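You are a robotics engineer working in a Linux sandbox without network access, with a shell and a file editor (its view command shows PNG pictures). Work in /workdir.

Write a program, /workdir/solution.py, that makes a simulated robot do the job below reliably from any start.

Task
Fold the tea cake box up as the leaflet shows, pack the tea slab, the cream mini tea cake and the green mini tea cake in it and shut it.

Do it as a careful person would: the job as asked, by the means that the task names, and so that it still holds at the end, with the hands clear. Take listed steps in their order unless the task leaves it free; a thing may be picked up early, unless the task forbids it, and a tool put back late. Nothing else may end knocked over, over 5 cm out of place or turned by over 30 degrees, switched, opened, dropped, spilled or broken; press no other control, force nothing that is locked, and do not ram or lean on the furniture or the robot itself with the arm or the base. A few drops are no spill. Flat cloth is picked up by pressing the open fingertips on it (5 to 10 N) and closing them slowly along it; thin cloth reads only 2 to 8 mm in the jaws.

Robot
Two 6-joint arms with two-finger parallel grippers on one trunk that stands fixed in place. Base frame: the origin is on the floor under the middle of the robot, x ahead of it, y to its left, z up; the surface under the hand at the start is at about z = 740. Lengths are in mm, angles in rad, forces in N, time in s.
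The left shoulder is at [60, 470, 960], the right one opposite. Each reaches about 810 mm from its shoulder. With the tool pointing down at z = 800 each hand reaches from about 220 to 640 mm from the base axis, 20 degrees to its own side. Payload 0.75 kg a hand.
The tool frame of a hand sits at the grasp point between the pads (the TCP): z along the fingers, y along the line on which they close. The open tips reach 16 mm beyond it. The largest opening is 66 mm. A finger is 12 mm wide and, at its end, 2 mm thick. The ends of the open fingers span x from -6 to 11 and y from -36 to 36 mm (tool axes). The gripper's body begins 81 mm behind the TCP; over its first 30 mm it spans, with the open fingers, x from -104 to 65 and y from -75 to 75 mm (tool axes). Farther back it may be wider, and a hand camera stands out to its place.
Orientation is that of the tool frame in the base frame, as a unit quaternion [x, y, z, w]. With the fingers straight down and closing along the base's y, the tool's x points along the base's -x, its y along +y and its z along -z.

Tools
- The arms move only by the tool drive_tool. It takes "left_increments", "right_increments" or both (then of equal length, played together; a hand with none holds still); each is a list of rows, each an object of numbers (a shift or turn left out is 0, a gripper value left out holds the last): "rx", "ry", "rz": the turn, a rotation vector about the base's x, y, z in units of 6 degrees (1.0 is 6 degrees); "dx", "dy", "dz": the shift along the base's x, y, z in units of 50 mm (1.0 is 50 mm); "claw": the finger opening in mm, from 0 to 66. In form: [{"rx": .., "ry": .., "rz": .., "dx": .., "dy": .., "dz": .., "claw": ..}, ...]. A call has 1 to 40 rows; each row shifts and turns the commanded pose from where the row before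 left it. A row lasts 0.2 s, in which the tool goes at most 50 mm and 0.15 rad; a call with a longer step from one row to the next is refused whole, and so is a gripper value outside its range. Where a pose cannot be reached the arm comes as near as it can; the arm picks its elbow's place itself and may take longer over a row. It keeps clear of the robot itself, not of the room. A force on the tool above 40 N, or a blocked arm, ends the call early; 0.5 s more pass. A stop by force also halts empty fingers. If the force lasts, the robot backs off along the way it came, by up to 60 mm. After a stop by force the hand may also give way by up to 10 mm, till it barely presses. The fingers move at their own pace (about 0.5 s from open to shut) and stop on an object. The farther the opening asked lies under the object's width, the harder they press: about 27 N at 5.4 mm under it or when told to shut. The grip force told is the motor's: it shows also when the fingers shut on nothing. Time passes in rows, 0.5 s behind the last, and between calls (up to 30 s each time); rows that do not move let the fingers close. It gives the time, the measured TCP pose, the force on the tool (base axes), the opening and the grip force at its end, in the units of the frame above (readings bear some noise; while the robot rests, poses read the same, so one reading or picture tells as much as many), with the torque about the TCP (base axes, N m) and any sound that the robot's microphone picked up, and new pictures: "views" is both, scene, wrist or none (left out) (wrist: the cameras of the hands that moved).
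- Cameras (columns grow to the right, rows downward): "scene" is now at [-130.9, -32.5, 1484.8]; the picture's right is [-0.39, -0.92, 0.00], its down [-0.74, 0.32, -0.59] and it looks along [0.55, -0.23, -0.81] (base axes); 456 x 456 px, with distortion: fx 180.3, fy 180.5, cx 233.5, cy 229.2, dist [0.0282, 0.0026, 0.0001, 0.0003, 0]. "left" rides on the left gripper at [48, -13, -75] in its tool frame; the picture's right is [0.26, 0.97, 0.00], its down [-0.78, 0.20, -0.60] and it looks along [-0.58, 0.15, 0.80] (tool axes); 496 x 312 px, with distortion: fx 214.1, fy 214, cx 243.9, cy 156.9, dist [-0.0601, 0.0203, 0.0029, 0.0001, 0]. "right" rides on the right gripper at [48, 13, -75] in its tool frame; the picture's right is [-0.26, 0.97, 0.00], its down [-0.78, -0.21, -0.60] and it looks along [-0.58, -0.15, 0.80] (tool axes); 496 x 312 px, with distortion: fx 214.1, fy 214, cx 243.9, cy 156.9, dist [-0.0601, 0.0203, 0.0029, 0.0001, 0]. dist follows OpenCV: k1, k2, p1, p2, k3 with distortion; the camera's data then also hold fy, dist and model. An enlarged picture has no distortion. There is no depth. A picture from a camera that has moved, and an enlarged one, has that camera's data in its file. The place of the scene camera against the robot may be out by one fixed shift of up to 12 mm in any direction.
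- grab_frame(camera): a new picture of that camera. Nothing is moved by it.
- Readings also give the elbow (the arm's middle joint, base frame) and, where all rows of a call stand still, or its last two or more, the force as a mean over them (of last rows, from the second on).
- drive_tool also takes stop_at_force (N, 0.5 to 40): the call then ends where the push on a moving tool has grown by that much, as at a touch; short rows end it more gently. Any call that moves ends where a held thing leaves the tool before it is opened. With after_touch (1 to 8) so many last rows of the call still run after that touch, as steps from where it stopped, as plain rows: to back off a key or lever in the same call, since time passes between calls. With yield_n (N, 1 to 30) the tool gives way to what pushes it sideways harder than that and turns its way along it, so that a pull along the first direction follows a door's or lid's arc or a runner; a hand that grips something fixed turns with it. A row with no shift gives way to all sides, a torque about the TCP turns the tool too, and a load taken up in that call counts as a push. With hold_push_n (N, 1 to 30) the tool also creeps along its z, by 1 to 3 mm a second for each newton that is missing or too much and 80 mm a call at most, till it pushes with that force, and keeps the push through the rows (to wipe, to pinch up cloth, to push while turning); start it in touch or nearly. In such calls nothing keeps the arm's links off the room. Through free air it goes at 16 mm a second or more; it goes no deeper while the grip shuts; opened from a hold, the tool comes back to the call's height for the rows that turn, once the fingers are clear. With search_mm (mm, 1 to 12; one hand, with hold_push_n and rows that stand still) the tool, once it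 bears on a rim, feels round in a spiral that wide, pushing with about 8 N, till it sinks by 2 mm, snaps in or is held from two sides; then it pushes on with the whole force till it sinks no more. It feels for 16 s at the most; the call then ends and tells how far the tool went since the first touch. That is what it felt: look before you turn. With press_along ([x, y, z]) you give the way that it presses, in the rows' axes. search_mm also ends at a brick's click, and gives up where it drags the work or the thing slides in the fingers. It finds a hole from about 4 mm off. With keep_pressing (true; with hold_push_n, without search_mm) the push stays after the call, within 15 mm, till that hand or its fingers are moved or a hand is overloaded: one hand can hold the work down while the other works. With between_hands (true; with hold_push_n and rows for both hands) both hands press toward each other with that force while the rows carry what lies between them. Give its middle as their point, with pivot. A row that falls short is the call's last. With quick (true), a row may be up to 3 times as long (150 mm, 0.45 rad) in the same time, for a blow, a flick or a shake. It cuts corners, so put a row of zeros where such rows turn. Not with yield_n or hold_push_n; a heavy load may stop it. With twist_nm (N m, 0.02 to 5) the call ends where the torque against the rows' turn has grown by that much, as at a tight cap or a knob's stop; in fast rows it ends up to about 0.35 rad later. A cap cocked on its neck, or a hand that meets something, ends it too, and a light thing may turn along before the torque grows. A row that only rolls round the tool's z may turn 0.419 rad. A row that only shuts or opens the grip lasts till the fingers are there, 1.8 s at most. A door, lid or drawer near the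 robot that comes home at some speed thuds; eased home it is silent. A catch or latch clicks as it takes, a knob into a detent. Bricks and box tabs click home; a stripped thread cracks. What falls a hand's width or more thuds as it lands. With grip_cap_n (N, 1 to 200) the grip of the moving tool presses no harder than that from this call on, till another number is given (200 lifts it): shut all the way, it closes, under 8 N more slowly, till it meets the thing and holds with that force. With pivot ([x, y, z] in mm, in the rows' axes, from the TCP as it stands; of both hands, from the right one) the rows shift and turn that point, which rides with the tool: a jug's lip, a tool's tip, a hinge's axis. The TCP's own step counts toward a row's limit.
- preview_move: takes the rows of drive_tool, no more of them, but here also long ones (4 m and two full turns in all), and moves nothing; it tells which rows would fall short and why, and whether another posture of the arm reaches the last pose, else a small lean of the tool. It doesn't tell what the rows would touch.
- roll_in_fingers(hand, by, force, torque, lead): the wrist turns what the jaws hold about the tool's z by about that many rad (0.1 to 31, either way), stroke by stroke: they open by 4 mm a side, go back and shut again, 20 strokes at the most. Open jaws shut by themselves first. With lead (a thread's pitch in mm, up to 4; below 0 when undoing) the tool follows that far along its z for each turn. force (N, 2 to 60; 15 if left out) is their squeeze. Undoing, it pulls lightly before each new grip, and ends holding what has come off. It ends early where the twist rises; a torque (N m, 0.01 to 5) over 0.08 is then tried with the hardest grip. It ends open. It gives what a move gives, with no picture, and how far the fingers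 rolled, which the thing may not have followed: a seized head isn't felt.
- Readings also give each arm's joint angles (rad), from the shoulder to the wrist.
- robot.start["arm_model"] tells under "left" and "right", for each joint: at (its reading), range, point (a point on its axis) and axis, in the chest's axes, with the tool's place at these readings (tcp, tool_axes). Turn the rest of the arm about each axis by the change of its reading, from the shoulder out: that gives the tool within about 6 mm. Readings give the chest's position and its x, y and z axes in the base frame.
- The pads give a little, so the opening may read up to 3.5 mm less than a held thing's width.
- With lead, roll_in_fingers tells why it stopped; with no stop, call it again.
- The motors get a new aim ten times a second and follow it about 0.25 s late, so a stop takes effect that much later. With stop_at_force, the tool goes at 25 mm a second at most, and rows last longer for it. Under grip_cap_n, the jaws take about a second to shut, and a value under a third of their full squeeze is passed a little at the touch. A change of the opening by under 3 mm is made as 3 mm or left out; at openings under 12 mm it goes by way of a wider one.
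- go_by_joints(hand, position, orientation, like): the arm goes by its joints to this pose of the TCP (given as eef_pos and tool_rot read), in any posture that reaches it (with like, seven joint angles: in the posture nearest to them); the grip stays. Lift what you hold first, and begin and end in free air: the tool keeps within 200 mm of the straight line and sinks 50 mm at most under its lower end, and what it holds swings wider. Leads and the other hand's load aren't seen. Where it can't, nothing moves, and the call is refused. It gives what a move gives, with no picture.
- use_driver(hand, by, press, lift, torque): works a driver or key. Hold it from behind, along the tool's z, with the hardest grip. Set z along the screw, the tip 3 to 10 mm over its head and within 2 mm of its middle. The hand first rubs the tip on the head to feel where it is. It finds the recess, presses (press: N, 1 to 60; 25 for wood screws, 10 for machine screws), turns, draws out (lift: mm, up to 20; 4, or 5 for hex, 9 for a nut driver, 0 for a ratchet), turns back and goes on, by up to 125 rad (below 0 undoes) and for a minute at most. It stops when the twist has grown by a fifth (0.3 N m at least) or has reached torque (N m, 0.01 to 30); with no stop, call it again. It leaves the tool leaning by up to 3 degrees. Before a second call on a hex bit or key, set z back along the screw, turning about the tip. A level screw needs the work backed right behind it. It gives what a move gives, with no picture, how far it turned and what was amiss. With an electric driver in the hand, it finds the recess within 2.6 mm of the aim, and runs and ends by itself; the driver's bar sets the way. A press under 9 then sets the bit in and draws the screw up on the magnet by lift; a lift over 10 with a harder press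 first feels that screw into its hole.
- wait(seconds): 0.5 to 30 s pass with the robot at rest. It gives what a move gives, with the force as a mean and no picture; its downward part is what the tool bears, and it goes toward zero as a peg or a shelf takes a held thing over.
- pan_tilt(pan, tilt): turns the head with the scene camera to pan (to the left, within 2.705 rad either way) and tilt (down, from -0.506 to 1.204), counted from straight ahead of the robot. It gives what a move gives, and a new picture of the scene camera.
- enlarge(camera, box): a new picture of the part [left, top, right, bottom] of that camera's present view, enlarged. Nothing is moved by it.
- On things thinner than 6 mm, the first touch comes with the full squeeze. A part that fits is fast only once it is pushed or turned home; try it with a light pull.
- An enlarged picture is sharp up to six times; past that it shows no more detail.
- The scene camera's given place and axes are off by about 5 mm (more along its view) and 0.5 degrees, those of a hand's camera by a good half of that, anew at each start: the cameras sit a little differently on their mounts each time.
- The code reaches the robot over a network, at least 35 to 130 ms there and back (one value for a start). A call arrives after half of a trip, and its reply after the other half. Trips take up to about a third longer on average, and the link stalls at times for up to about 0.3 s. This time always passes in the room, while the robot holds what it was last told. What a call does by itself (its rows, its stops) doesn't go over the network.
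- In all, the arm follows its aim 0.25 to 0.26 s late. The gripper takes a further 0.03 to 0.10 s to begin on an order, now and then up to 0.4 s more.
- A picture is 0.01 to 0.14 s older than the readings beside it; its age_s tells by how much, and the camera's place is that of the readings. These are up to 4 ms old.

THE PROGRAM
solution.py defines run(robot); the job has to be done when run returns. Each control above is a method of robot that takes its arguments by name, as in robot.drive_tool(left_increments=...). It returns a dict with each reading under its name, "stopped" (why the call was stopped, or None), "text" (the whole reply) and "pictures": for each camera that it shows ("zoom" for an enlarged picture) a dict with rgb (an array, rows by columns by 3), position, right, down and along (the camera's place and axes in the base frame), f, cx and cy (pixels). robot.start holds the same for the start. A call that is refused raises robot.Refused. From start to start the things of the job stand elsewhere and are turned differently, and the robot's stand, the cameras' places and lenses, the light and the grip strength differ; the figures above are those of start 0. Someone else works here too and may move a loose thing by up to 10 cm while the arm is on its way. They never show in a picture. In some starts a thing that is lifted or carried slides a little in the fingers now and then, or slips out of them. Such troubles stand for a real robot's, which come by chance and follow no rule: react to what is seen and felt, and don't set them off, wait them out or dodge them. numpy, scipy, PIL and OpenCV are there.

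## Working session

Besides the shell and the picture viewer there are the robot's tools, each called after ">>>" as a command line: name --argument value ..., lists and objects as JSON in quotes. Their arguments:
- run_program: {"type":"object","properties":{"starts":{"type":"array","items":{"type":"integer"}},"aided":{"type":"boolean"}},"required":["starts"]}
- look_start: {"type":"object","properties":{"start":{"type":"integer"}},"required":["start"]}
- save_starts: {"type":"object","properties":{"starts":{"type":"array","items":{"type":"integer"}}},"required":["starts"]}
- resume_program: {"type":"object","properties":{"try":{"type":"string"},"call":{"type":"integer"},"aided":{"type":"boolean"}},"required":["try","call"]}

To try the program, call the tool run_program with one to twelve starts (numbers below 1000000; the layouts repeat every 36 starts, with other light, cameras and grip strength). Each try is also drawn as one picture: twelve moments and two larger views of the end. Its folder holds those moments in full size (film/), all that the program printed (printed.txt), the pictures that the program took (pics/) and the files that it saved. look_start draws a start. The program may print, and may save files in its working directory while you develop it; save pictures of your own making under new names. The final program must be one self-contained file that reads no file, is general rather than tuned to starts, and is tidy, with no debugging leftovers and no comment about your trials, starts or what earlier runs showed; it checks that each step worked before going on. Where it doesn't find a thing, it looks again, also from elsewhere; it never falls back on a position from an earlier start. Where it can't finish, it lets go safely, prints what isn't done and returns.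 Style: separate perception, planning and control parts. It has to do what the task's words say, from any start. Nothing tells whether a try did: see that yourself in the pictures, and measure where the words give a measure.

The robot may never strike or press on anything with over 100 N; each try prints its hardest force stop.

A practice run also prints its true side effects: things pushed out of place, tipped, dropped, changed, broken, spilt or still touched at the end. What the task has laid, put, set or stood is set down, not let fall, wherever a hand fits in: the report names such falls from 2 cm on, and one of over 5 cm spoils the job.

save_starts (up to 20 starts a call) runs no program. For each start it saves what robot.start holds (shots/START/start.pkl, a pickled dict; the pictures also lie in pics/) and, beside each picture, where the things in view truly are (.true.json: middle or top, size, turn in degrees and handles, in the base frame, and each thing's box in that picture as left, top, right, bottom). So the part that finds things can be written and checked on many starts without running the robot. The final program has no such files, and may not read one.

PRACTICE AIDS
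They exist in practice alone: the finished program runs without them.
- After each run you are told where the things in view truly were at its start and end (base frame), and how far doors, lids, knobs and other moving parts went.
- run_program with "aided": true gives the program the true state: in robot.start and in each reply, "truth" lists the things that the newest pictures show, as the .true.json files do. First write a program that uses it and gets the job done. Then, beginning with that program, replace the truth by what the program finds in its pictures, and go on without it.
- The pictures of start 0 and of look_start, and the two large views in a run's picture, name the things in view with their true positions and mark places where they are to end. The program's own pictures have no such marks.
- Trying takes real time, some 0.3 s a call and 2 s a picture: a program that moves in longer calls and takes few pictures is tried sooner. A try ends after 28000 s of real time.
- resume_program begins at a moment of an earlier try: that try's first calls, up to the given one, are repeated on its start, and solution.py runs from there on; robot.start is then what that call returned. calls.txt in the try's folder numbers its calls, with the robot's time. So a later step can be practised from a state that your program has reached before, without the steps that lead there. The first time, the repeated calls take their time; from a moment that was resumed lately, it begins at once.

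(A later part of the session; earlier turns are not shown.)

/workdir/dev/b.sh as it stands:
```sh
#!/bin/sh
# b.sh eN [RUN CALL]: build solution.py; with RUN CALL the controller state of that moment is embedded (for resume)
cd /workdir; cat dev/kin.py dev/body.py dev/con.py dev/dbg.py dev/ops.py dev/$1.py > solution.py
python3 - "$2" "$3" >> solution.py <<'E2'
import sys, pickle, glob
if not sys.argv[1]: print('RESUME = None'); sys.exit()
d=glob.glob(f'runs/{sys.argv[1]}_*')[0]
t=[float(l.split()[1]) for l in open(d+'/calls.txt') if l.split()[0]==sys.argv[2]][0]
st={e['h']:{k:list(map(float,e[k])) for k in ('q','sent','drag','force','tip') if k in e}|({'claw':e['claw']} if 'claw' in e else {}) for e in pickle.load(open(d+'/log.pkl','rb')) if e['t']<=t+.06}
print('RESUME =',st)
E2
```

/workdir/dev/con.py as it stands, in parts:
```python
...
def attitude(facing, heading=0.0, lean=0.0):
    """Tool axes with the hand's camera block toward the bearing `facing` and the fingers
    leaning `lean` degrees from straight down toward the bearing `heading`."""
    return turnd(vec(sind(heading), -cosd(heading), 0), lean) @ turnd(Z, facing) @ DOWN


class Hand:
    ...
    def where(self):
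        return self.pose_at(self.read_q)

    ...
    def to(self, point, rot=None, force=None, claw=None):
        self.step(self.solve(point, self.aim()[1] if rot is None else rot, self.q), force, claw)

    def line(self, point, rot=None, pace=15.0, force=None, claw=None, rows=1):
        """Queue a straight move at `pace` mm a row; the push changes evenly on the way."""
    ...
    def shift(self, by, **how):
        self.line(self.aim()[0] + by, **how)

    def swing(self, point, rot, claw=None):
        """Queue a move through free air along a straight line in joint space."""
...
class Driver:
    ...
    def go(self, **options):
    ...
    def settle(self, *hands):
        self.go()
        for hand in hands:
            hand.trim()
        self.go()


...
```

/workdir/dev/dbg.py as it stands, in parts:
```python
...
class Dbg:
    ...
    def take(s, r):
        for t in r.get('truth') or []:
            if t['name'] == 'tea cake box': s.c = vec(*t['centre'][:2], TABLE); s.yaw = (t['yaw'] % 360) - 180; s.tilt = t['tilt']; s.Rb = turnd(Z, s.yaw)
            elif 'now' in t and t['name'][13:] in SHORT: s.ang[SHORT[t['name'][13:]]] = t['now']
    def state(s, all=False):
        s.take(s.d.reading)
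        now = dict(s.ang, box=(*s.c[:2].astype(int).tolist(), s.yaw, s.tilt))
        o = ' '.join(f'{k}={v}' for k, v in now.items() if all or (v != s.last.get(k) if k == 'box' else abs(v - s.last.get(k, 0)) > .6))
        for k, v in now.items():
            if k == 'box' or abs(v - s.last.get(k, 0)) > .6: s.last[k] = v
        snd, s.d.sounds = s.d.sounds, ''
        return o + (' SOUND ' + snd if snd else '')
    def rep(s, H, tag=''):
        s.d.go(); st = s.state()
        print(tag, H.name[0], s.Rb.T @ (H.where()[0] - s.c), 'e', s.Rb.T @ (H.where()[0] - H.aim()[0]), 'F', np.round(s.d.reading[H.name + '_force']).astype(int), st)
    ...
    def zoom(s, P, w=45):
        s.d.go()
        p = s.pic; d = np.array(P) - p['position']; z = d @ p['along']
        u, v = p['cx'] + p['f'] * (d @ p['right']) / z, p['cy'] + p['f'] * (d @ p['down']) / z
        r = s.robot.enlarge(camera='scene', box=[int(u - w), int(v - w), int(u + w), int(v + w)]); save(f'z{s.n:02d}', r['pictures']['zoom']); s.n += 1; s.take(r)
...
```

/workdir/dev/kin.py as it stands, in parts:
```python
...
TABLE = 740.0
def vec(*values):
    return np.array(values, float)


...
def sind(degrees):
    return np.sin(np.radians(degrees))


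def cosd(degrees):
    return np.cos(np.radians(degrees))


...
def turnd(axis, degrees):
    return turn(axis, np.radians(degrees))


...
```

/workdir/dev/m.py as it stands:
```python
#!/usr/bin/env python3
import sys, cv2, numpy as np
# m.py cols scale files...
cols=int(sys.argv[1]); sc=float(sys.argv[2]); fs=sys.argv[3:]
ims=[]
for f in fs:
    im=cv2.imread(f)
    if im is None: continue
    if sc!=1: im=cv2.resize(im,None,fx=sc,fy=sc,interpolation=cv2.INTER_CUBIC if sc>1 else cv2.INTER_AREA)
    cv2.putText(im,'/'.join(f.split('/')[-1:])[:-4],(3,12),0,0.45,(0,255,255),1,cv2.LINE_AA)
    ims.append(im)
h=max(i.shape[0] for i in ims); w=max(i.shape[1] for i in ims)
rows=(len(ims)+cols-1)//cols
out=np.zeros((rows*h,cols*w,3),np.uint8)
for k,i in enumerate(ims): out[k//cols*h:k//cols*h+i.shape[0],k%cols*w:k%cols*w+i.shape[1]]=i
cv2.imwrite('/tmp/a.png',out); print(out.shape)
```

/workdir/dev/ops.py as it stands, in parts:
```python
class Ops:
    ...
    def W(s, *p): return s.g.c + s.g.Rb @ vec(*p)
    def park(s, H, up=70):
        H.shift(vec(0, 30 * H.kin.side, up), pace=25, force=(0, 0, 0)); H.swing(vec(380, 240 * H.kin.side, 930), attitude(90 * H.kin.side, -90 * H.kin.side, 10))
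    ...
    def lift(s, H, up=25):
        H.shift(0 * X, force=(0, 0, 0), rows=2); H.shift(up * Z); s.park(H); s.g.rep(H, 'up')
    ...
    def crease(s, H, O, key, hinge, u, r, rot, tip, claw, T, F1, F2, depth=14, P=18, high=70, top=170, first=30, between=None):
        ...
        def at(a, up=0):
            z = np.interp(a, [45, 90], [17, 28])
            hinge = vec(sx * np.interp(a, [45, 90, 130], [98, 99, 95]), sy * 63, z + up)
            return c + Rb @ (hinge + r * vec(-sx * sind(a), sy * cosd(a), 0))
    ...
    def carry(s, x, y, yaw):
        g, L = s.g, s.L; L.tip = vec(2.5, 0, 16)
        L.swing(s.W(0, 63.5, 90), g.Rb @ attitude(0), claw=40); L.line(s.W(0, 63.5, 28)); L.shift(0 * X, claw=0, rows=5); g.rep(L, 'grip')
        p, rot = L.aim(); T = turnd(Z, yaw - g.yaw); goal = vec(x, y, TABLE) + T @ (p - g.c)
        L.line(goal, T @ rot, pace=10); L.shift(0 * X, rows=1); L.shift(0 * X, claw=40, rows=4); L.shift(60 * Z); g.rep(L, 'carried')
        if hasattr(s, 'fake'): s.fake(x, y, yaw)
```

>>> resume_program --try "035_start5" --call 138 --aided true

```text
start 5: the program ran to its end; ended at 443 s after 31 calls; force stops 0; side effects: none; picture: runs/036_start5/film.png
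truly, at the start (base frame, mm): tea cake box middle [394.0, 104.0, 741.0], turned 177.0 degrees; tea slab middle [381.0, -268.0, 750.0], turned 155.0 degrees; tea cake box inside top [393.0, 102.0, 743.0], turned 177.0 degrees; mini tea cake middle [490.0, -294.0, 750.0], turned -36.0 degrees; mini tea cake middle [350.0, -437.0, 750.0], turned 154.0 degrees; tea cake box back wall middle [389.0, 12.0, 741.0], turned to -0.0 degrees (shut 90.0, open 0.0); tea cake box right back ear middle [268.0, 19.0, 741.0], turned to 0.0 degrees (shut 90.0, open 0.0); tea cake box right side middle [272.0, 110.0, 741.0], turned to 0.0 degrees (shut 90.0, open 0.0); tea cake box lid middle [385.0, -74.0, 741.0], turned to -0.0 degrees (shut 90.0, open 0.0); tea cake box right lid wing middle [274.0, -71.0, 741.0], turned to 0.0 degrees (shut 90.0, open 0.0); tea cake box front wall middle [398.0, 196.0, 741.0], turned to -0.0 degrees (shut 90.0, open 0.0); tea cake box right front ear middle [277.0, 202.0, 741.0], turned to -0.0 degrees (shut 90.0, open 0.0); tea cake box left back ear middle [510.0, 7.0, 741.0], turned to 0.0 degrees (shut 90.0, open 0.0); tea cake box left side middle [515.0, 98.0, 741.0], turned to 0.0 degrees (shut 90.0, open 0.0); tea cake box wall top middle [400.0, 224.0, 741.0], turned to -0.0 degrees (shut 90.0, open 0.0); tea cake box left lid wing middle [495.0, -83.0, 741.0], turned to 0.0 degrees (shut 90.0, open 0.0)
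truly, at the end (base frame, mm): tea cake box middle [407.0, 132.0, 742.0], turned 173.0 degrees; tea slab middle [384.0, -277.0, 750.0], turned 160.0 degrees; tea cake box inside top [407.0, 131.0, 743.0], turned 173.0 degrees; mini tea cake middle [490.0, -294.0, 750.0], turned -36.0 degrees; mini tea cake middle [350.0, -437.0, 750.0], turned 154.0 degrees; tea cake box wall top middle [415.0, 195.0, 792.0], turned to 78.6 degrees (shut 90.0, open 0.0); tea cake box inner wall middle [414.0, 192.0, 768.0], turned to 100.4 degrees (shut 90.0, open 0.0); tea cake box front wall middle [415.0, 199.0, 767.0], turned to 89.5 degrees (shut 90.0, open 0.0); tea cake box right side middle [311.0, 144.0, 767.0], turned to 88.8 degrees (shut 90.0, open 0.0); tea cake box lid flap middle [376.0, -117.0, 759.0], turned to 56.5 degrees (shut 90.0, open 0.0); tea cake box left side middle [503.0, 121.0, 767.0], turned to 88.8 degrees (shut 90.0, open 0.0); tea cake box right back ear middle [330.0, 76.0, 767.0], turned to 86.4 degrees (shut 90.0, open 0.0); tea cake box left back ear middle [468.0, 56.0, 767.0], turned to 79.4 degrees (shut 90.0, open 0.0); tea cake box left lid wing middle [475.0, -58.0, 760.0], turned to 93.8 degrees (shut 90.0, open 0.0); tea cake box lid middle [385.0, -45.0, 742.0], turned to 0.0 degrees (shut 90.0, open 0.0); tea cake box back wall middle [396.0, 41.0, 742.0], turned to -0.0 degrees (shut 90.0, open 0.0)
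truly, parts that move: tea cake box back wall turns from 90 (shut) to 0 (open) degrees: -0 at the start, -0.5 to -0 on the way, -0 at the end; tea cake box right back ear turns from 90 (shut) to 0 (open) degrees: 0 at the start, 0 to 86.4 on the way, 86.4 at the end; tea cake box right side turns from 90 (shut) to 0 (open) degrees: 0 at the start, 0 to 89 on the way, 88.8 at the end; tea cake box lid turns from 90 (shut) to 0 (open) degrees: -0 at the start, -0.2 to 0.2 on the way, 0 at the end; tea cake box right lid wing turns from 90 (shut) to 0 (open) degrees: 0 at the start, 0 to 172 on the way, 92.6 at the end; tea cake box front wall turns from 90 (shut) to 0 (open) degrees: -0 at the start, -0 to 89.5 on the way, 89.5 at the end; tea cake box right front ear turns from 90 (shut) to 0 (open) degrees: -0 at the start, -0 to -0 on the way, -0 at the end; tea cake box left back ear turns from 90 (shut) to 0 (open) degrees: 0 at the start, 0 to 79.6 on the way, 79.4 at the end
up l [  0.1 122.8 191.5] e [2.6 0.1 1.5] F [ 5 -4  1] Fbe=79.6 Nw=92.7 NS=88.9 FS=88.9 inn=97.9 top=81.1 box=(410, 121, 13.0, 0)
grip l [ 0.4 65.9 28.9] e [ 0.7 -0.8  0.9] F [ 2 -1  6] inn=99.7 box=(411, 118, 13.0, 0)
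carried l [-1.  66.4 89.3] e [0.1 0.6 1.3] F [ 0  0 -3] top=78.8 box=(383, 116, 2.0, 0)
hold l [  -3.2 -142.2    1.3] e [-3.2 -0.2 -1.7] F [ 0  0 18] 
down r [ 142.7 -190.2    2.2] e [0.2 2.8 5.2] F [ 0 -1  7] 
in 10 r [ 132.1 -192.2    5.9] e [-2.4 -0.2  3.7] F [ 9 -4  2] Fw=5.3 box=(383, 115, 2.0, 0)
arc r [ 127.9 -191.3   25. ] e [-5.5 -5.2  1.9] F [19  4  0] Fw=33.4 box=(386, 116, -1.0, 0)
   polar [38.1 36.8]
off r [ 150.1 -184.5    6.2] e [0.7 0.8 4. ] F [-7 -4  2] Fw=11.4
in 6 r [ 132.8 -182.4    3.2] e [-8.6  3.3  1. ] F [-4 -7  2] Fw=12.6
push40 r [ 115.  -182.3   29.8] e [-6.3  3.5  2.3] F [13  7 -2] Fw=57.5 box=(386, 115, -1.0, 0)
push94 r [  85.2 -184.8   35.6] e [-3.8  2.7  1.5] F [11  7 -2] Fw=105.4
   near: hands=20
push170.0 r [  58.6 -188.5   11.8] e [-1.4  0.5  0.5] F [2 0 4] Fw=167.6
   near: hands=18
flat r [  58.4 -188.6    8.6] e [-1.1  0.5  2.4] F [ 0 -1 21] Fw=172.0
   near: hands=20
done r [ 115.  -185.5   95. ] e [-1.6  0.6 -0.1] F [-1  0 -4] Fw=93.9
down r [  -3.9 -289.5    1.4] e [-2.9 -0.4  4.4] F [-7 -9 21] box=(387, 115, -1.0, 0)
in 15 r [  -2.9 -279.8    2. ] e [-1.8 -0.8  0.6] F [ -1 -18   6] box=(387, 113, -1.0, 0)
arc r [ -18.5 -239.4   32.3] e [-19.3  38.   10.4] F [-2 -1 -4] box=(390, 116, -2.0, 0)
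   polar [31.  95.2]
off r [  -2.  -288.9    1.8] e [-3.1  1.2  0.4] F [-5 -4  3] 
in 17 r [  -1.3 -279.8    2.2] e [-4.3  5.4  0.8] F [  1 -14   0] box=(393, 119, -3.0, 0)
arc r [  -1.4 -268.9   28.4] e [-10.9  19.    6.5] F [ 1 -4 -3] flap=17.3 box=(407, 132, -7.0, 0)
   polar [31.1 60.3]
off r [   8.8 -306.1    2. ] e [-2.7  0.7  0.6] F [0 0 4] flap=10.1
in 7 r [   0.7 -288.1    2.5] e [-9.9 10.8  1.2] F [ 0 -1  1] 
push40 r [   2.2 -270.    27. ] e [-6.   5.8  0.9] F [-3 -8 -3] flap=41.3 inn=100.4
push94 r [   3.9 -241.3   34.6] e [-1.   3.1  2.1] F [-5 -9  3] flap=87.7
   near: hands=19
push120.0 r [   3.4 -228.5   31.7] e [-0.1  2.5  2.2] F [-3 -7  3] flap=112.3
done r [   5.7 -274.7   91.1] e [-2.3 -0.9 -1.1] F [ 0 -1 -4] flap=56.5
up l [-35.6 104.  192.8] e [4.3 0.  2.8] F [ 5 -4  0]
```

```bash
cd /workdir && cut -c1-170 runs/036_start5/printed.txt | head -14; python3 dev/m.py 1 1 runs/036_start5/z00.png; tail -1 runs/036_start5/calls.txt
```

```text
up l [  0.1 122.8 191.5] e [2.6 0.1 1.5] F [ 5 -4  1] Fbe=79.6 Nw=92.7 NS=88.9 FS=88.9 inn=97.9 top=81.1 box=(410, 121, 13.0, 0)
grip l [ 0.4 65.9 28.9] e [ 0.7 -0.8  0.9] F [ 2 -1  6] inn=99.7 box=(411, 118, 13.0, 0)
carried l [-1.  66.4 89.3] e [0.1 0.6 1.3] F [ 0  0 -3] top=78.8 box=(383, 116, 2.0, 0)
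hold l [  -3.2 -142.2    1.3] e [-3.2 -0.2 -1.7] F [ 0  0 18] 
down r [ 142.7 -190.2    2.2] e [0.2 2.8 5.2] F [ 0 -1  7] 
in 10 r [ 132.1 -192.2    5.9] e [-2.4 -0.2  3.7] F [ 9 -4  2] Fw=5.3 box=(383, 115, 2.0, 0)
arc r [ 127.9 -191.3   25. ] e [-5.5 -5.2  1.9] F [19  4  0] Fw=33.4 box=(386, 116, -1.0, 0)
   polar [38.1 36.8]
off r [ 150.1 -184.5    6.2] e [0.7 0.8 4. ] F [-7 -4  2] Fw=11.4
in 6 r [ 132.8 -182.4    3.2] e [-8.6  3.3  1. ] F [-4 -7  2] Fw=12.6
push40 r [ 115.  -182.3   29.8] e [-6.3  3.5  2.3] F [13  7 -2] Fw=57.5 box=(386, 115, -1.0, 0)
push94 r [  85.2 -184.8   35.6] e [-3.8  2.7  1.5] F [11  7 -2] Fw=105.4
   near: hands=20
push170.0 r [  58.6 -188.5   11.8] e [-1.4  0.5  0.5] F [2 0 4] Fw=167.6
(456, 456, 3)
169 442.7 s enlarge
```

```bash
cd /workdir && sed -n 138,156p runs/036_start5/calls.txt | tr '\n' ';'
cat > dev/e21.py <<'EOF'
def run(robot):
    o = Ops(robot); d, L, R, g, W = o.d, o.L, o.R, o.g, o.W
    r = 41; u = -g.Rb[:, 1]; ray = lambda a: u * cosd(a) + Z * sind(a)
    for side, lean in ((0, 0), (0, 6), (0, 12), (0, 20), (15, 0), (15, 10), (15, 20)):
        out = []
        rot = g.Rb @ turnd(X, lean) @ turnd(Y, -side) @ attitude(0)
        R.tip = vec(7.5 if side else 2.5, -12.5, 16)
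        for F in (3, 5, 7):
            g.take(d.reading); h = W(0, -240, 0)
            if F == 3: R.swing(h + u * (r + 8) + 50 * Z, rot, claw=28)
            R.line(h + u * (r + 8) + 10 * Z); R.line(h + u * (r + 8) - 3 * Z, pace=3); R.shift(0 * Z, force=-4 * Z, rows=2); d.go()
            h[2] = R.where()[0][2]
            R.line(h + u * (r + 8), force=-2 * Z); R.line(h + u * (r - 1), force=-3 * u - 1.5 * Z, rows=4); R.line(h + u * r, force=-F * u, rows=3); d.go(); g.take(d.reading)
            a0 = g.ang['flap']; k = h + u * ((R.where()[0] - h) @ u - r)
            for a in (2, 4, 6, 8): R.to(k + r * ray(a), force=-F * u + .55 * a * Z)
            d.go(); g.take(d.reading); v = R.where()[0] - k
            out.append(f"F{F}: {a0:.0f}>{g.ang['flap']:.0f} ({v @ u - r:.0f},{v[2]:.0f})")
            R.line(k + (r + 10) * ray(8), force=0 * Z, rows=2); R.line(h + u * (r + 10) + 10 * Z)
        R.shift(40 * Z)
        print(side, lean, *out, g.state())
EOF
sh dev/b.sh e21 036 153
```

```text
138 347.9 s drive_tool;139 348.9 s pan_tilt;140 354.0 s drive_tool;141 359.9 s drive_tool;142 363.5 s drive_tool;143 372.4 s drive_tool;144 377.3 s drive_tool;145 379.6 s drive_tool;146 382.1 s drive_tool;147 384.6 s drive_tool;148 386.9 s drive_tool;149 389.3 s drive_tool;150 391.2 s drive_tool;151 393.1 s drive_tool;152 394.5 s drive_tool;153 398.1 s drive_tool;154 401.0 s drive_tool;155 407.3 s drive_tool;156 409.6 s drive_tool;
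```

```bash
cd /workdir && sh dev/b.sh e21 036 154
```

```text
(no output)
```

>>> resume_program --try "036_start5" --call 154 --aided true

```text
start 5: the program ran to its end; ended at 555 s after 64 calls; force stops 0; side effects: cake box lid is still touched; cake box flap is still touched; picture: runs/037_start5/film.png
truly, at the start (base frame, mm): tea cake box middle [394.0, 104.0, 741.0], turned 177.0 degrees; tea slab middle [381.0, -268.0, 750.0], turned 155.0 degrees; tea cake box inside top [393.0, 102.0, 743.0], turned 177.0 degrees; mini tea cake middle [490.0, -294.0, 750.0], turned -36.0 degrees; mini tea cake middle [350.0, -437.0, 750.0], turned 154.0 degrees; tea cake box back wall middle [389.0, 12.0, 741.0], turned to -0.0 degrees (shut 90.0, open 0.0); tea cake box right back ear middle [268.0, 19.0, 741.0], turned to 0.0 degrees (shut 90.0, open 0.0); tea cake box right side middle [272.0, 110.0, 741.0], turned to 0.0 degrees (shut 90.0, open 0.0); tea cake box lid middle [385.0, -74.0, 741.0], turned to -0.0 degrees (shut 90.0, open 0.0); tea cake box right lid wing middle [274.0, -71.0, 741.0], turned to 0.0 degrees (shut 90.0, open 0.0); tea cake box front wall middle [398.0, 196.0, 741.0], turned to -0.0 degrees (shut 90.0, open 0.0); tea cake box right front ear middle [277.0, 202.0, 741.0], turned to -0.0 degrees (shut 90.0, open 0.0); tea cake box left back ear middle [510.0, 7.0, 741.0], turned to 0.0 degrees (shut 90.0, open 0.0); tea cake box left side middle [515.0, 98.0, 741.0], turned to 0.0 degrees (shut 90.0, open 0.0); tea cake box wall top middle [400.0, 224.0, 741.0], turned to -0.0 degrees (shut 90.0, open 0.0); tea cake box left lid wing middle [495.0, -83.0, 741.0], turned to 0.0 degrees (shut 90.0,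 open 0.0)
truly, at the end (base frame, mm): tea cake box middle [390.0, 118.0, 742.0], turned 179.0 degrees; tea slab middle [384.0, -277.0, 750.0], turned 160.0 degrees; tea cake box inside top [390.0, 116.0, 743.0], turned 179.0 degrees; mini tea cake middle [490.0, -294.0, 750.0], turned -36.0 degrees; mini tea cake middle [350.0, -437.0, 750.0], turned 154.0 degrees; tea cake box lid flap middle [386.0, -142.0, 743.0], turned to 5.5 degrees (shut 90.0, open 0.0); tea cake box lid middle [387.0, -60.0, 741.0], turned to 0.1 degrees (shut 90.0, open 0.0); tea cake box back wall middle [389.0, 26.0, 741.0], turned to -0.1 degrees (shut 90.0, open 0.0); tea cake box right lid wing middle [296.0, -62.0, 760.0], turned to 92.5 degrees (shut 90.0, open 0.0); tea cake box left lid wing middle [478.0, -64.0, 760.0], turned to 93.8 degrees (shut 90.0, open 0.0); tea cake box left back ear middle [459.0, 49.0, 767.0], turned to 79.4 degrees (shut 90.0, open 0.0); tea cake box right back ear middle [320.0, 54.0, 767.0], turned to 86.4 degrees (shut 90.0, open 0.0); tea cake box right side middle [293.0, 119.0, 767.0], turned to 88.7 degrees (shut 90.0, open 0.0); tea cake box left side middle [487.0, 117.0, 767.0], turned to 88.6 degrees (shut 90.0, open 0.0); tea cake box inner wall middle [391.0, 178.0, 768.0], turned to 100.7 degrees (shut 90.0, open 0.0); tea cake box wall top middle [391.0, 182.0, 792.0], turned to 78.3 degrees (shut 90.0, open 0.0)
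truly, parts that move: tea cake box back wall turns from 90 (shut) to 0 (open) degrees: -0 at the start, -0.5 to -0 on the way, -0.1 at the end; tea cake box right back ear turns from 90 (shut) to 0 (open) degrees: 0 at the start, 0 to 86.6 on the way, 86.4 at the end; tea cake box right side turns from 90 (shut) to 0 (open) degrees: 0 at the start, 0 to 88.9 on the way, 88.7 at the end; tea cake box lid turns from 90 (shut) to 0 (open) degrees: -0 at the start, -0.2 to 0.2 on the way, 0.1 at the end; tea cake box right lid wing turns from 90 (shut) to 0 (open) degrees: 0 at the start, 0 to 92.7 on the way, 92.5 at the end; tea cake box front wall turns from 90 (shut) to 0 (open) degrees: -0 at the start, -0 to -0 on the way, -0 at the end; tea cake box right front ear turns from 90 (shut) to 0 (open) degrees: -0 at the start, -0 to -0 on the way, -0 at the end; tea cake box left back ear turns from 90 (shut) to 0 (open) degrees: 0 at the start, 0 to 79.6 on the way, 79.4 at the end
   near: hands=18
0 0 F3: 0>0 (-11,11) F5: 0>0 (-18,15) F7: 0>0 (-22,15) Nw=92.6 Nbe=86.5 Fbe=79.5 Fw=93.9 NS=88.8 FS=88.8 inn=100.3 top=78.7 box=(387, 115, -1.0, 0)
0 6 F3: 0>6 (-1,5) F5: -0>6 (-0,5) F7: -0>6 (-1,4) flap=5.7 box=(387, 116, -1.0, 0)
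0 12 F3: 0>7 (-0,5) F5: 1>7 (-1,5) F7: 0>5 (-0,4) box=(388, 117, -1.0, 0)
0 20 F3: 0>1 (-7,10) F5: 1>1 (-8,9) F7: 1>8 (-0,6) flap=7.8
   near: hands=19
15 0 F3: 0>0 (-9,10) F5: 0>0 (-17,11) F7: -0>0 (-25,15) flap=0.0 box=(389, 117, -1.0, 0)
15 10 F3: 0>6 (-0,5) F5: 0>7 (-1,5) F7: 1>6 (-1,4) flap=5.5 box=(389, 118, -1.0, 0)
   near: J5=9
   near: J5=10
   near: J5=11
   near: J5=10
   near: J5=10
   near: J5=11
   near: J5=10
   near: J5=10
   near: J5=11
15 20 F3: 0>2 (-3,10) F5: 1>7 (-0,5) F7: -0>6 (-0,4) box=(390, 118, -1.0, 0)
```

```bash
cd /workdir
python3 - <<'EOF'
s=open('dev/ops.py').read()
s=s.replace("L.shift(0 * X, claw=0, rows=5); g.rep(L, 'grip')\n        p, rot","L.shift(0 * X, claw=0, rows=7); s.d.go(grip_cap_n=12); g.rep(L, 'grip')\n        p, rot")
s+='''    def things(s):
        return [t for t in s.d.reading.get('truth') or [] if t['name'] in ('tea slab', 'mini tea cake')]
    def put(s, p, pick, at, rot, width, slide):
        d, R, g, W = s.d, s.R, s.g, s.W; R.tip = vec(2.5, 0, 6)
        p = vec(p[0], p[1], TABLE + 15)
        R.swing(p + 90 * Z, pick, claw=66); R.line(p + 25 * Z); d.settle(R); R.line(p, pace=8); g.rep(R, 'at')
        R.shift(0 * X, claw=0, rows=8); d.go(grip_cap_n=5); print('   grip', R.opening, d.reading['right_gripper_force'])
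        R.shift(66 * Z); q = W(at[0], at[1] + slide, 15 + 2.8)
        R.swing(q + 66 * Z, g.Rb @ rot); d.settle(R); R.line(q + 3 * Z, pace=8); R.line(W(*at, 17.8 + 2), pace=3); R.shift(-3 * Z, rows=2); g.rep(R, 'set')
        R.shift(0 * X, claw=width + 7, rows=4); R.shift(70 * Z, pace=8); g.rep(R, 'left'); print([(g.Rb.T @ (vec(*t['centre']) - g.c), t['yaw']) for t in s.things()])
    def shut(s):
        d, L, R, g, W = s.d, s.L, s.R, s.g, s.W
        B = vec(-66.5, 1.4); ray = lambda b: vec(-cosd(b), sind(b)); P = lambda v: W(0, *v); Rb = g.Rb
        L.tip = vec(-2.5, 0, 16); L.swing(W(0, 75, 100), Rb @ attitude(90, -90, 45), claw=20); L.line(W(0, 66.5, 62)); L.line(W(0, 66.5, 53), pace=3)
        L.shift(0 * X, force=Rb @ vec(0, -6, -16), rows=3); g.rep(L, 'hold')
        R.tip = vec(2.5, 0, 16); att = lambda lean: Rb @ attitude(0, 90, lean)
        flap = lambda b, lean: B + 173.5 * ray(b) + 17 * ray(90 - lean)
        R.swing(P(flap(0, 34) + 70 * ray(56)), att(34), claw=34); R.line(P(flap(0, 34))); R.shift(0 * X, claw=0, rows=7); d.go(grip_cap_n=15); g.rep(R, 'flap')
        for b in range(3, 76, 3): lean = 34 - 29 * b / 75; R.to(P(flap(b, lean)), att(lean))
        g.rep(R, 'raised')
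        for b in range(70, 34, -5): R.to(P(flap(b, 0)), att(5))
        R.shift(0 * X, claw=50, rows=4); R.shift(45 * Z); g.rep(R, 'let go')
        under = lambda b, r, off: B + r * ray(b) + off * ray(b - 90)
        R.line(P(vec(-270, 170)), att(30), claw=0); R.line(P(vec(-245, 85)), att(55)); R.line(P(under(36, 160, 16)))
        for A in (range(36, 61, 4), range(64, 91, 4)):
            for b in A: R.to(P(under(b, 160, np.interp(b, [36, 60], [10, 2]))), att(np.interp(b, [60, 90], [55, 48])))
            g.rep(R, f'bw{b}')
        H = vec(-66.5, 51.9)
        def lid(lam, r, F=0): R.to(P(H + r * ray(90 + lam) + 2 * ray(lam)), att(np.interp(lam, [0, 60], [48, 28])), force=F * Rb @ vec(0, *ray(lam + 180)))
        for A in (range(0, 31, 3), range(33, 60, 3)):
            for lam in A: lid(lam, np.interp(lam, [0, 58], [110, 48]), 2 + lam / 30)
            g.rep(R, f'lid{lam}')
        g.zoom(W(0, 0, 50))
        C = lambda lam: H + 123 * ray(90 + lam)
        L.shift(0 * X, force=0 * X, rows=2); L.tip = vec(5, 0, 16); L.line(W(0, 105, 75)); L.line(P(C(58) + vec(55, 15)))
        for a in range(95, 184, 11): L.to(P(C(58) + 29 * ray(90 + a) + 2 * ray(a)), force=Rb @ vec(0, -4, 0) * max(0, a - 120) / 60)
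        g.rep(L, 'flap in')
        for lam in range(60, 77, 2): lid(lam, 48, 7); L.to(P(C(lam) + vec(-1, -27)))
        g.rep(L, 'down'); g.zoom(W(0, 0, 50))
        L.shift(Rb @ vec(0, 20, 8), force=0 * X, pace=5); g.rep(L, 'off')
        for lam in range(78, 91, 3): lid(lam, 48, 12)
        g.rep(R, 'shut')
        L.line(W(0, 80, 100)); L.line(W(0, 45, 90)); L.line(W(0, 45, 54), pace=5); L.shift(0 * X, force=-10 * Z, rows=3); g.rep(L, 'press')
        R.shift(0 * X, force=0 * X, rows=2); R.shift(40 * Z); s.park(R); g.rep(R, 'away')
        s.lift(L, 40)
'''
open('dev/ops.py','w').write(s)
EOF
cat > dev/e22.py <<'EOF'
def run(robot):
    o = Ops(robot); d, L, R, g, W = o.d, o.L, o.R, o.g, o.W
    o.crease(R, L, 'flap', (0, -240), -Y, 41, attitude(0, 90, 9), vec(2.5, -16, 16), 35, 7, 8, 5, depth=10, top=120)
    o.park(R); d.go(); o.lift(L, 90); o.carry(400, 50, 0); o.park(L); d.go()
    o.put((384, -277), attitude(160, -20, 20), (0, -37), attitude(180, 0, 20), 46, 9)
    o.put((490, -294), attitude(-90, 90, 28), (39, 16), attitude(-90, 90, 28), 56, 6)
    o.put((350, -437), attitude(-170, 10, 28), (-39, 16), attitude(-90, 90, 28), 56, 6)
    o.park(R); d.go(); g.zoom(W(0, -40, 20), 55)
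    o.shut(); g.zoom(W(0, 0, 20)); print(g.state(True))
EOF
sh dev/b.sh e22; python3 dev/dry.py 5 387 115 -1 -p 2>&1 | tail -30 | cut -c1-200
```

```text
zero left [ 0.  0.  0. -0.  0.  0.]
zero right [ 0.  0.  0. -0.  0.  0.]
down; in 8; arc;    polar [41. 30.]
off; in 5; push40; push94; push120.0; done; up; grip; carried; at;    grip 0.0 0.0
set; left; [(array([ -19., -318.,   10.]), 155.0), (array([  90., -344.,   10.]), -36.0), (array([ -50., -487.,   10.]), 154.0)]
at;    grip 0.0 0.0
set; left; [(array([ -19., -318.,   10.]), 155.0), (array([  90., -344.,   10.]), -36.0), (array([ -50., -487.,   10.]), 154.0)]
   near: plate=2 J5=3
   near: plate=2 J5=11
   near: plate=-6 J5=13
at;    near: plate=-6
   grip 0.0 0.0
   near: plate=2 J5=3
set; left; [(array([ -19., -318.,   10.]), 155.0), (array([  90., -344.,   10.]), -36.0), (array([ -50., -487.,   10.]), 154.0)]
hold; flap; raised; let go; bw60; bw88; lid30; lid57; flap in; down; off; shut; press; away; up; bw=-0.0 Nbe=0.0 NS=0.0 lid=-0.0 Nw=0.0 fw=-0.0 Nfe=-0.0 Fbe=0.0 FS=0.0 top=-0.0 Fw=0.0 box=(400, 50, 0,

calls 58 time 183.20000000000005
```

```bash
cd /workdir && sed -i 's/attitude(-170, 10, 28)/attitude(0, 180, 28)/' dev/e22.py && sh dev/b.sh e22; python3 dev/dry.py 5 387 115 -1 -p 2>&1 | grep -o "near:.*\|Trou.*"; sh dev/b.sh e22 036 154
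```

```text
(no output)
```

>>> resume_program --try "036_start5" --call 154 --aided true

```text
start 5: the program ran to its end; ended at 602 s after 61 calls; force stops 0; side effects: none; picture: runs/038_start5/film.png
truly, at the start (base frame, mm): tea cake box middle [394.0, 104.0, 741.0], turned 177.0 degrees; tea slab middle [381.0, -268.0, 750.0], turned 155.0 degrees; tea cake box inside top [393.0, 102.0, 743.0], turned 177.0 degrees; mini tea cake middle [490.0, -294.0, 750.0], turned -36.0 degrees; mini tea cake middle [350.0, -437.0, 750.0], turned 154.0 degrees; tea cake box back wall middle [389.0, 12.0, 741.0], turned to -0.0 degrees (shut 90.0, open 0.0); tea cake box right back ear middle [268.0, 19.0, 741.0], turned to 0.0 degrees (shut 90.0, open 0.0); tea cake box right side middle [272.0, 110.0, 741.0], turned to 0.0 degrees (shut 90.0, open 0.0); tea cake box lid middle [385.0, -74.0, 741.0], turned to -0.0 degrees (shut 90.0, open 0.0); tea cake box right lid wing middle [274.0, -71.0, 741.0], turned to 0.0 degrees (shut 90.0, open 0.0); tea cake box front wall middle [398.0, 196.0, 741.0], turned to -0.0 degrees (shut 90.0, open 0.0); tea cake box right front ear middle [277.0, 202.0, 741.0], turned to -0.0 degrees (shut 90.0, open 0.0); tea cake box left back ear middle [510.0, 7.0, 741.0], turned to 0.0 degrees (shut 90.0, open 0.0); tea cake box left side middle [515.0, 98.0, 741.0], turned to 0.0 degrees (shut 90.0, open 0.0); tea cake box wall top middle [400.0, 224.0, 741.0], turned to -0.0 degrees (shut 90.0, open 0.0); tea cake box left lid wing middle [495.0, -83.0, 741.0], turned to 0.0 degrees (shut 90.0, open 0.0)
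truly, at the end (base frame, mm): tea cake box middle [399.0, 41.0, 741.0], turned -180.0 degrees; tea slab middle [397.0, 12.0, 753.0], turned 179.0 degrees; tea cake box inside top [399.0, 39.0, 743.0], turned -180.0 degrees; mini tea cake middle [436.0, 62.0, 753.0], turned -35.0 degrees; mini tea cake middle [357.0, 63.0, 753.0], turned 64.0 degrees; tea cake box lid flap middle [400.0, -116.0, 876.0], turned to 60.4 degrees (shut 90.0, open 0.0); tea cake box lid middle [399.0, -102.0, 804.0], turned to 57.1 degrees (shut 90.0, open 0.0); tea cake box wall top middle [399.0, 105.0, 792.0], turned to 76.0 degrees (shut 90.0, open 0.0); tea cake box right lid wing middle [308.0, -86.0, 814.0], turned to 92.7 degrees (shut 90.0, open 0.0); tea cake box front wall middle [399.0, 108.0, 767.0], turned to 89.6 degrees (shut 90.0, open 0.0); tea cake box inner wall middle [399.0, 101.0, 769.0], turned to 102.9 degrees (shut 90.0, open 0.0); tea cake box left lid wing middle [490.0, -86.0, 814.0], turned to 93.9 degrees (shut 90.0, open 0.0); tea cake box back wall middle [399.0, -50.0, 745.0], turned to 7.4 degrees (shut 90.0, open 0.0); tea cake box right side middle [302.0, 41.0, 767.0], turned to 88.6 degrees (shut 90.0, open 0.0); tea cake box right back ear middle [330.0, -24.0, 767.0], turned to 87.2 degrees (shut 90.0, open 0.0); leaflet middle [647.0, 286.0, 873.0], turned -81.0 degrees
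truly, parts that move: tea cake box back wall turns from 90 (shut) to 0 (open) degrees: -0 at the start, -0.2 to 24.6 on the way, 7.4 at the end; tea cake box right back ear turns from 90 (shut) to 0 (open) degrees: 0 at the start, 0 to 98.5 on the way, 87.2 at the end; tea cake box right side turns from 90 (shut) to 0 (open) degrees: 0 at the start, 0 to 88.9 on the way, 88.6 at the end; tea cake box lid turns from 90 (shut) to 0 (open) degrees: -0 at the start, -0 to 102 on the way, 57.1 at the end; tea cake box right lid wing turns from 90 (shut) to 0 (open) degrees: 0 at the start, 0 to 92.9 on the way, 92.7 at the end; tea cake box front wall turns from 90 (shut) to 0 (open) degrees: -0 at the start, -0 to 90.5 on the way, 89.6 at the end; tea cake box right front ear turns from 90 (shut) to 0 (open) degrees: -0 at the start, -0 to -0 on the way, -0 at the end; tea cake box left back ear turns from 90 (shut) to 0 (open) degrees: 0 at the start, 0 to 97.2 on the way, 80.2 at the end
0  1 -3] top=76.7 box=(402, 51, 0.0, 0)
at r [ -18.8 -328.5   13.5] e [-0.8 -0.5 -1.5] F [-3 -2  2] 
   grip 46.0 3.4
set r [ -2.3 -36.9  14.1] e [-2.3  0.1 -2.7] F [1 2 2] 
left r [ -2.3 -36.3  84.3] e [-2.3  0.7 -2.5] F [ 0 -1 -3] 
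[(array([ -3., -37.,  13.]), 178.0), (array([  88., -345.,   10.]), -36.0), (array([ -52., -488.,   10.]), 154.0)]
at r [  88.6 -345.5   15.9] e [ 0.6 -0.5  0.9] F [-4 -1  3] 
   grip 55.2 7.4
set r [37.4 18.2 17.5] e [-1.6  2.2  0.7] F [2 3 1] 
left r [37.3 15.9 84.2] e [-1.7 -0.1 -2.6] F [ 0  0 -4] 
[(array([ -3., -37.,  13.]), 178.0), (array([36., 19., 13.]), -36.0), (array([ -52., -488.,   10.]), 154.0)]
at r [ -49.4 -487.    14.8] e [ 2.6  1.  -0.2] F [-2  0  2] 
   grip 55.0 7.5
set r [-41.9  16.7  17.7] e [-2.9  0.7  0.9] F [-2 -2  4] 
left r [-37.1  16.4  84.3] e [-2.1 -0.6 -2.5] F [ 0  0 -4] box=(398, 50, 0.0, 0)
[(array([ -2., -37.,  13.]), 178.0), (array([37., 19., 13.]), -36.0), (array([-42.,  20.,  13.]), 64.0)]
hold l [-1.9 66.3 50.7] e [-1.9 -2.2 -2.3] F [-4  8 18] fw=90.5 box=(398, 48, 0.0, 0)
flap r [  -0.4 -248.8   12.6] e [-0.4  0.7 -2.9] F [-4 -4  2] flap=56.9
raised r [  -2.9 -110.4  182.9] e [-1.9 -3.5 -3. ] F [ -7 -10  -3] lid=52.6 Fbe=81.9 flap=-1.0 box=(399, 42, 0.0, 7)
let go r [  -0.7 -207.3  161.8] e [-1.7  0.3 -1.2] F [-1  0 -4] lid=21.7 Fbe=80.2 flap=36.8 fw=89.6 box=(398, 41, 0.0, 0)
bw60 r [  -0.4 -152.1  138.1] e [ 0.6 -2.8 -0.9] F [ 0 -2 -4] lid=50.6 bw=22.8 box=(399, 42, 0.0, 0)
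bw88 r [ -0.6 -75.7 160.3] e [-0.6 -1.6 -0.9] F [-5 -6  0] lid=76.1 bw=24.6 inn=102.8 top=76.1
lid30 r [ -4.5 -25.7 121.5] e [-4.5  2.6  1.1] F [-4 -6  3] lid=89.7 Nbe=87.2 Fbe=84.8 flap=83.8 box=(399, 41, 0.0, 0)
lid57 r [ -5.7 -22.   81.1] e [-5.7  4.4  0.8] F [-2 -3  3] lid=94.5 bw=6.6 Fbe=80.9 flap=111.8
flap in l [-7.8 30.6 92. ] e [-7.8 -7.7  3.9] F [-4  4  2] 
down l [-8.4 43.9 58.6] e [-9.4 -8.   3.9] F [ 1 -1  2] lid=99.5 bw=-0.0 flap=108.2 box=(398, 41, 0.0, 0)
off l [ 0.3 72.1 64.7] e [-0.7  0.3  2.1] F [ 5 -4 -4] Fbe=81.9
shut r [-9.  -7.6 67.2] e [-8.  10.9 13.3] F [-2  0 23] lid=101.7 Nbe=96.8 Fbe=95.8 flap=105.9 box=(399, 41, 0.0, 0)
press l [-0.4 44.  55. ] e [-0.4 -1.   1. ] F [-5  5 15] Nbe=98.5 Fbe=97.2 fw=90.5
away r [ -20.6 -280.4  189.6] e [-1.6  0.6 -0.4] F [6 4 0] lid=57.1 bw=7.5 Nbe=87.2 Fbe=80.2 flap=60.4
up l [-19.3 198.6 194. ] e [-0.3 -0.4  4. ] F [-1  1 -4] fw=89.6
lid=57.1 bw=7.4 Nw=92.7 Nbe=87.2 Fbe=80.2 Fw=93.9 flap=60.4 NS=88.6 FS=88.6 inn=102.9 top=76.0 fw=89.6 box=(399, 41, 0.0, 0)
```

```bash
cd /workdir && cut -c1-200 runs/038_start5/printed.txt | head -30; python3 dev/m.py 2 1 runs/038_start5/z0*.png
```

```text
down r [  -3.8 -288.6    0.7] e [-2.8  0.4  3.7] F [-4 -4 18] Nw=92.6 Nbe=86.6 Fbe=79.5 Fw=93.9 NS=88.9 FS=88.8 inn=100.3 top=78.7 box=(387, 115, -1.0, 0)
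in 8 r [  -3.  -279.5    0.7] e [-2.   1.5 -0. ] F [ 0 -7  5] 
arc r [  -3.5 -274.4   19.9] e [-1.5  0.6 -1.3] F [ -6 -16  -2] flap=27.7 box=(388, 116, -1.0, 0)
   polar [39.8 28.8]
off r [  -4.9 -289.1    1.1] e [-2.9  0.9  0.4] F [0 1 3] flap=9.2
in 5 r [  -6.  -278.4    0.7] e [-4.   3.6 -0. ] F [ 2 -3  3] flap=8.5
push40 r [  -3.8 -261.3   27.2] e [-1.8  5.6  1.7] F [-3 -7 -2] flap=55.5
   near: hands=12
push94 r [  -3.1 -233.3   32.6] e [-1.1  2.   0.8] F [-6 -8  2] flap=100.4
   near: hands=1
push120.0 r [  -3.3 -221.6   28.5] e [-1.4  0.3 -0.4] F [-5 -7  4] flap=123.7
   near: hands=4
done r [  -3.9 -265.    89.3] e [-2.  -0.  -2.3] F [-1  0 -4] flap=62.8
up l [-11.  124.4 190.8] e [0.1 0.6 0.8] F [ 4 -4  1] box=(389, 116, -1.0, 0)
grip l [-0.2 65.8 28.4] e [-1.4  0.3  0.4] F [1 0 4] inn=102.1 box=(390, 114, 1.0, 0)
carried l [-1.3 64.1 89.8] e [-0.5 -0.4  1.8] F [ 0  1 -3] top=76.7 box=(402, 51, 0.0, 0)
at r [ -18.8 -328.5   13.5] e [-0.8 -0.5 -1.5] F [-3 -2  2] 
   grip 46.0 3.4
set r [ -2.3 -36.9  14.1] e [-2.3  0.1 -2.7] F [1 2 2] 
left r [ -2.3 -36.3  84.3] e [-2.3  0.7 -2.5] F [ 0 -1 -3] 
[(array([ -3., -37.,  13.]), 178.0), (array([  88., -345.,   10.]), -36.0), (array([ -52., -488.,   10.]), 154.0)]
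at r [  88.6 -345.5   15.9] e [ 0.6 -0.5  0.9] F [-4 -1  3] 
   grip 55.2 7.4
set r [37.4 18.2 17.5] e [-1.6  2.2  0.7] F [2 3 1] 
left r [37.3 15.9 84.2] e [-1.7 -0.1 -2.6] F [ 0  0 -4] 
[(array([ -3., -37.,  13.]), 178.0), (array([36., 19., 13.]), -36.0), (array([ -52., -488.,   10.]), 154.0)]
at r [ -49.4 -487.    14.8] e [ 2.6  1.  -0.2] F [-2  0  2] 
   grip 55.0 7.5
set r [-41.9  16.7  17.7] e [-2.9  0.7  0.9] F [-2 -2  4] 
left r [-37.1  16.4  84.3] e [-2.1 -0.6 -2.5] F [ 0  0 -4] box=(398, 50, 0.0, 0)
(912, 912, 3)
```

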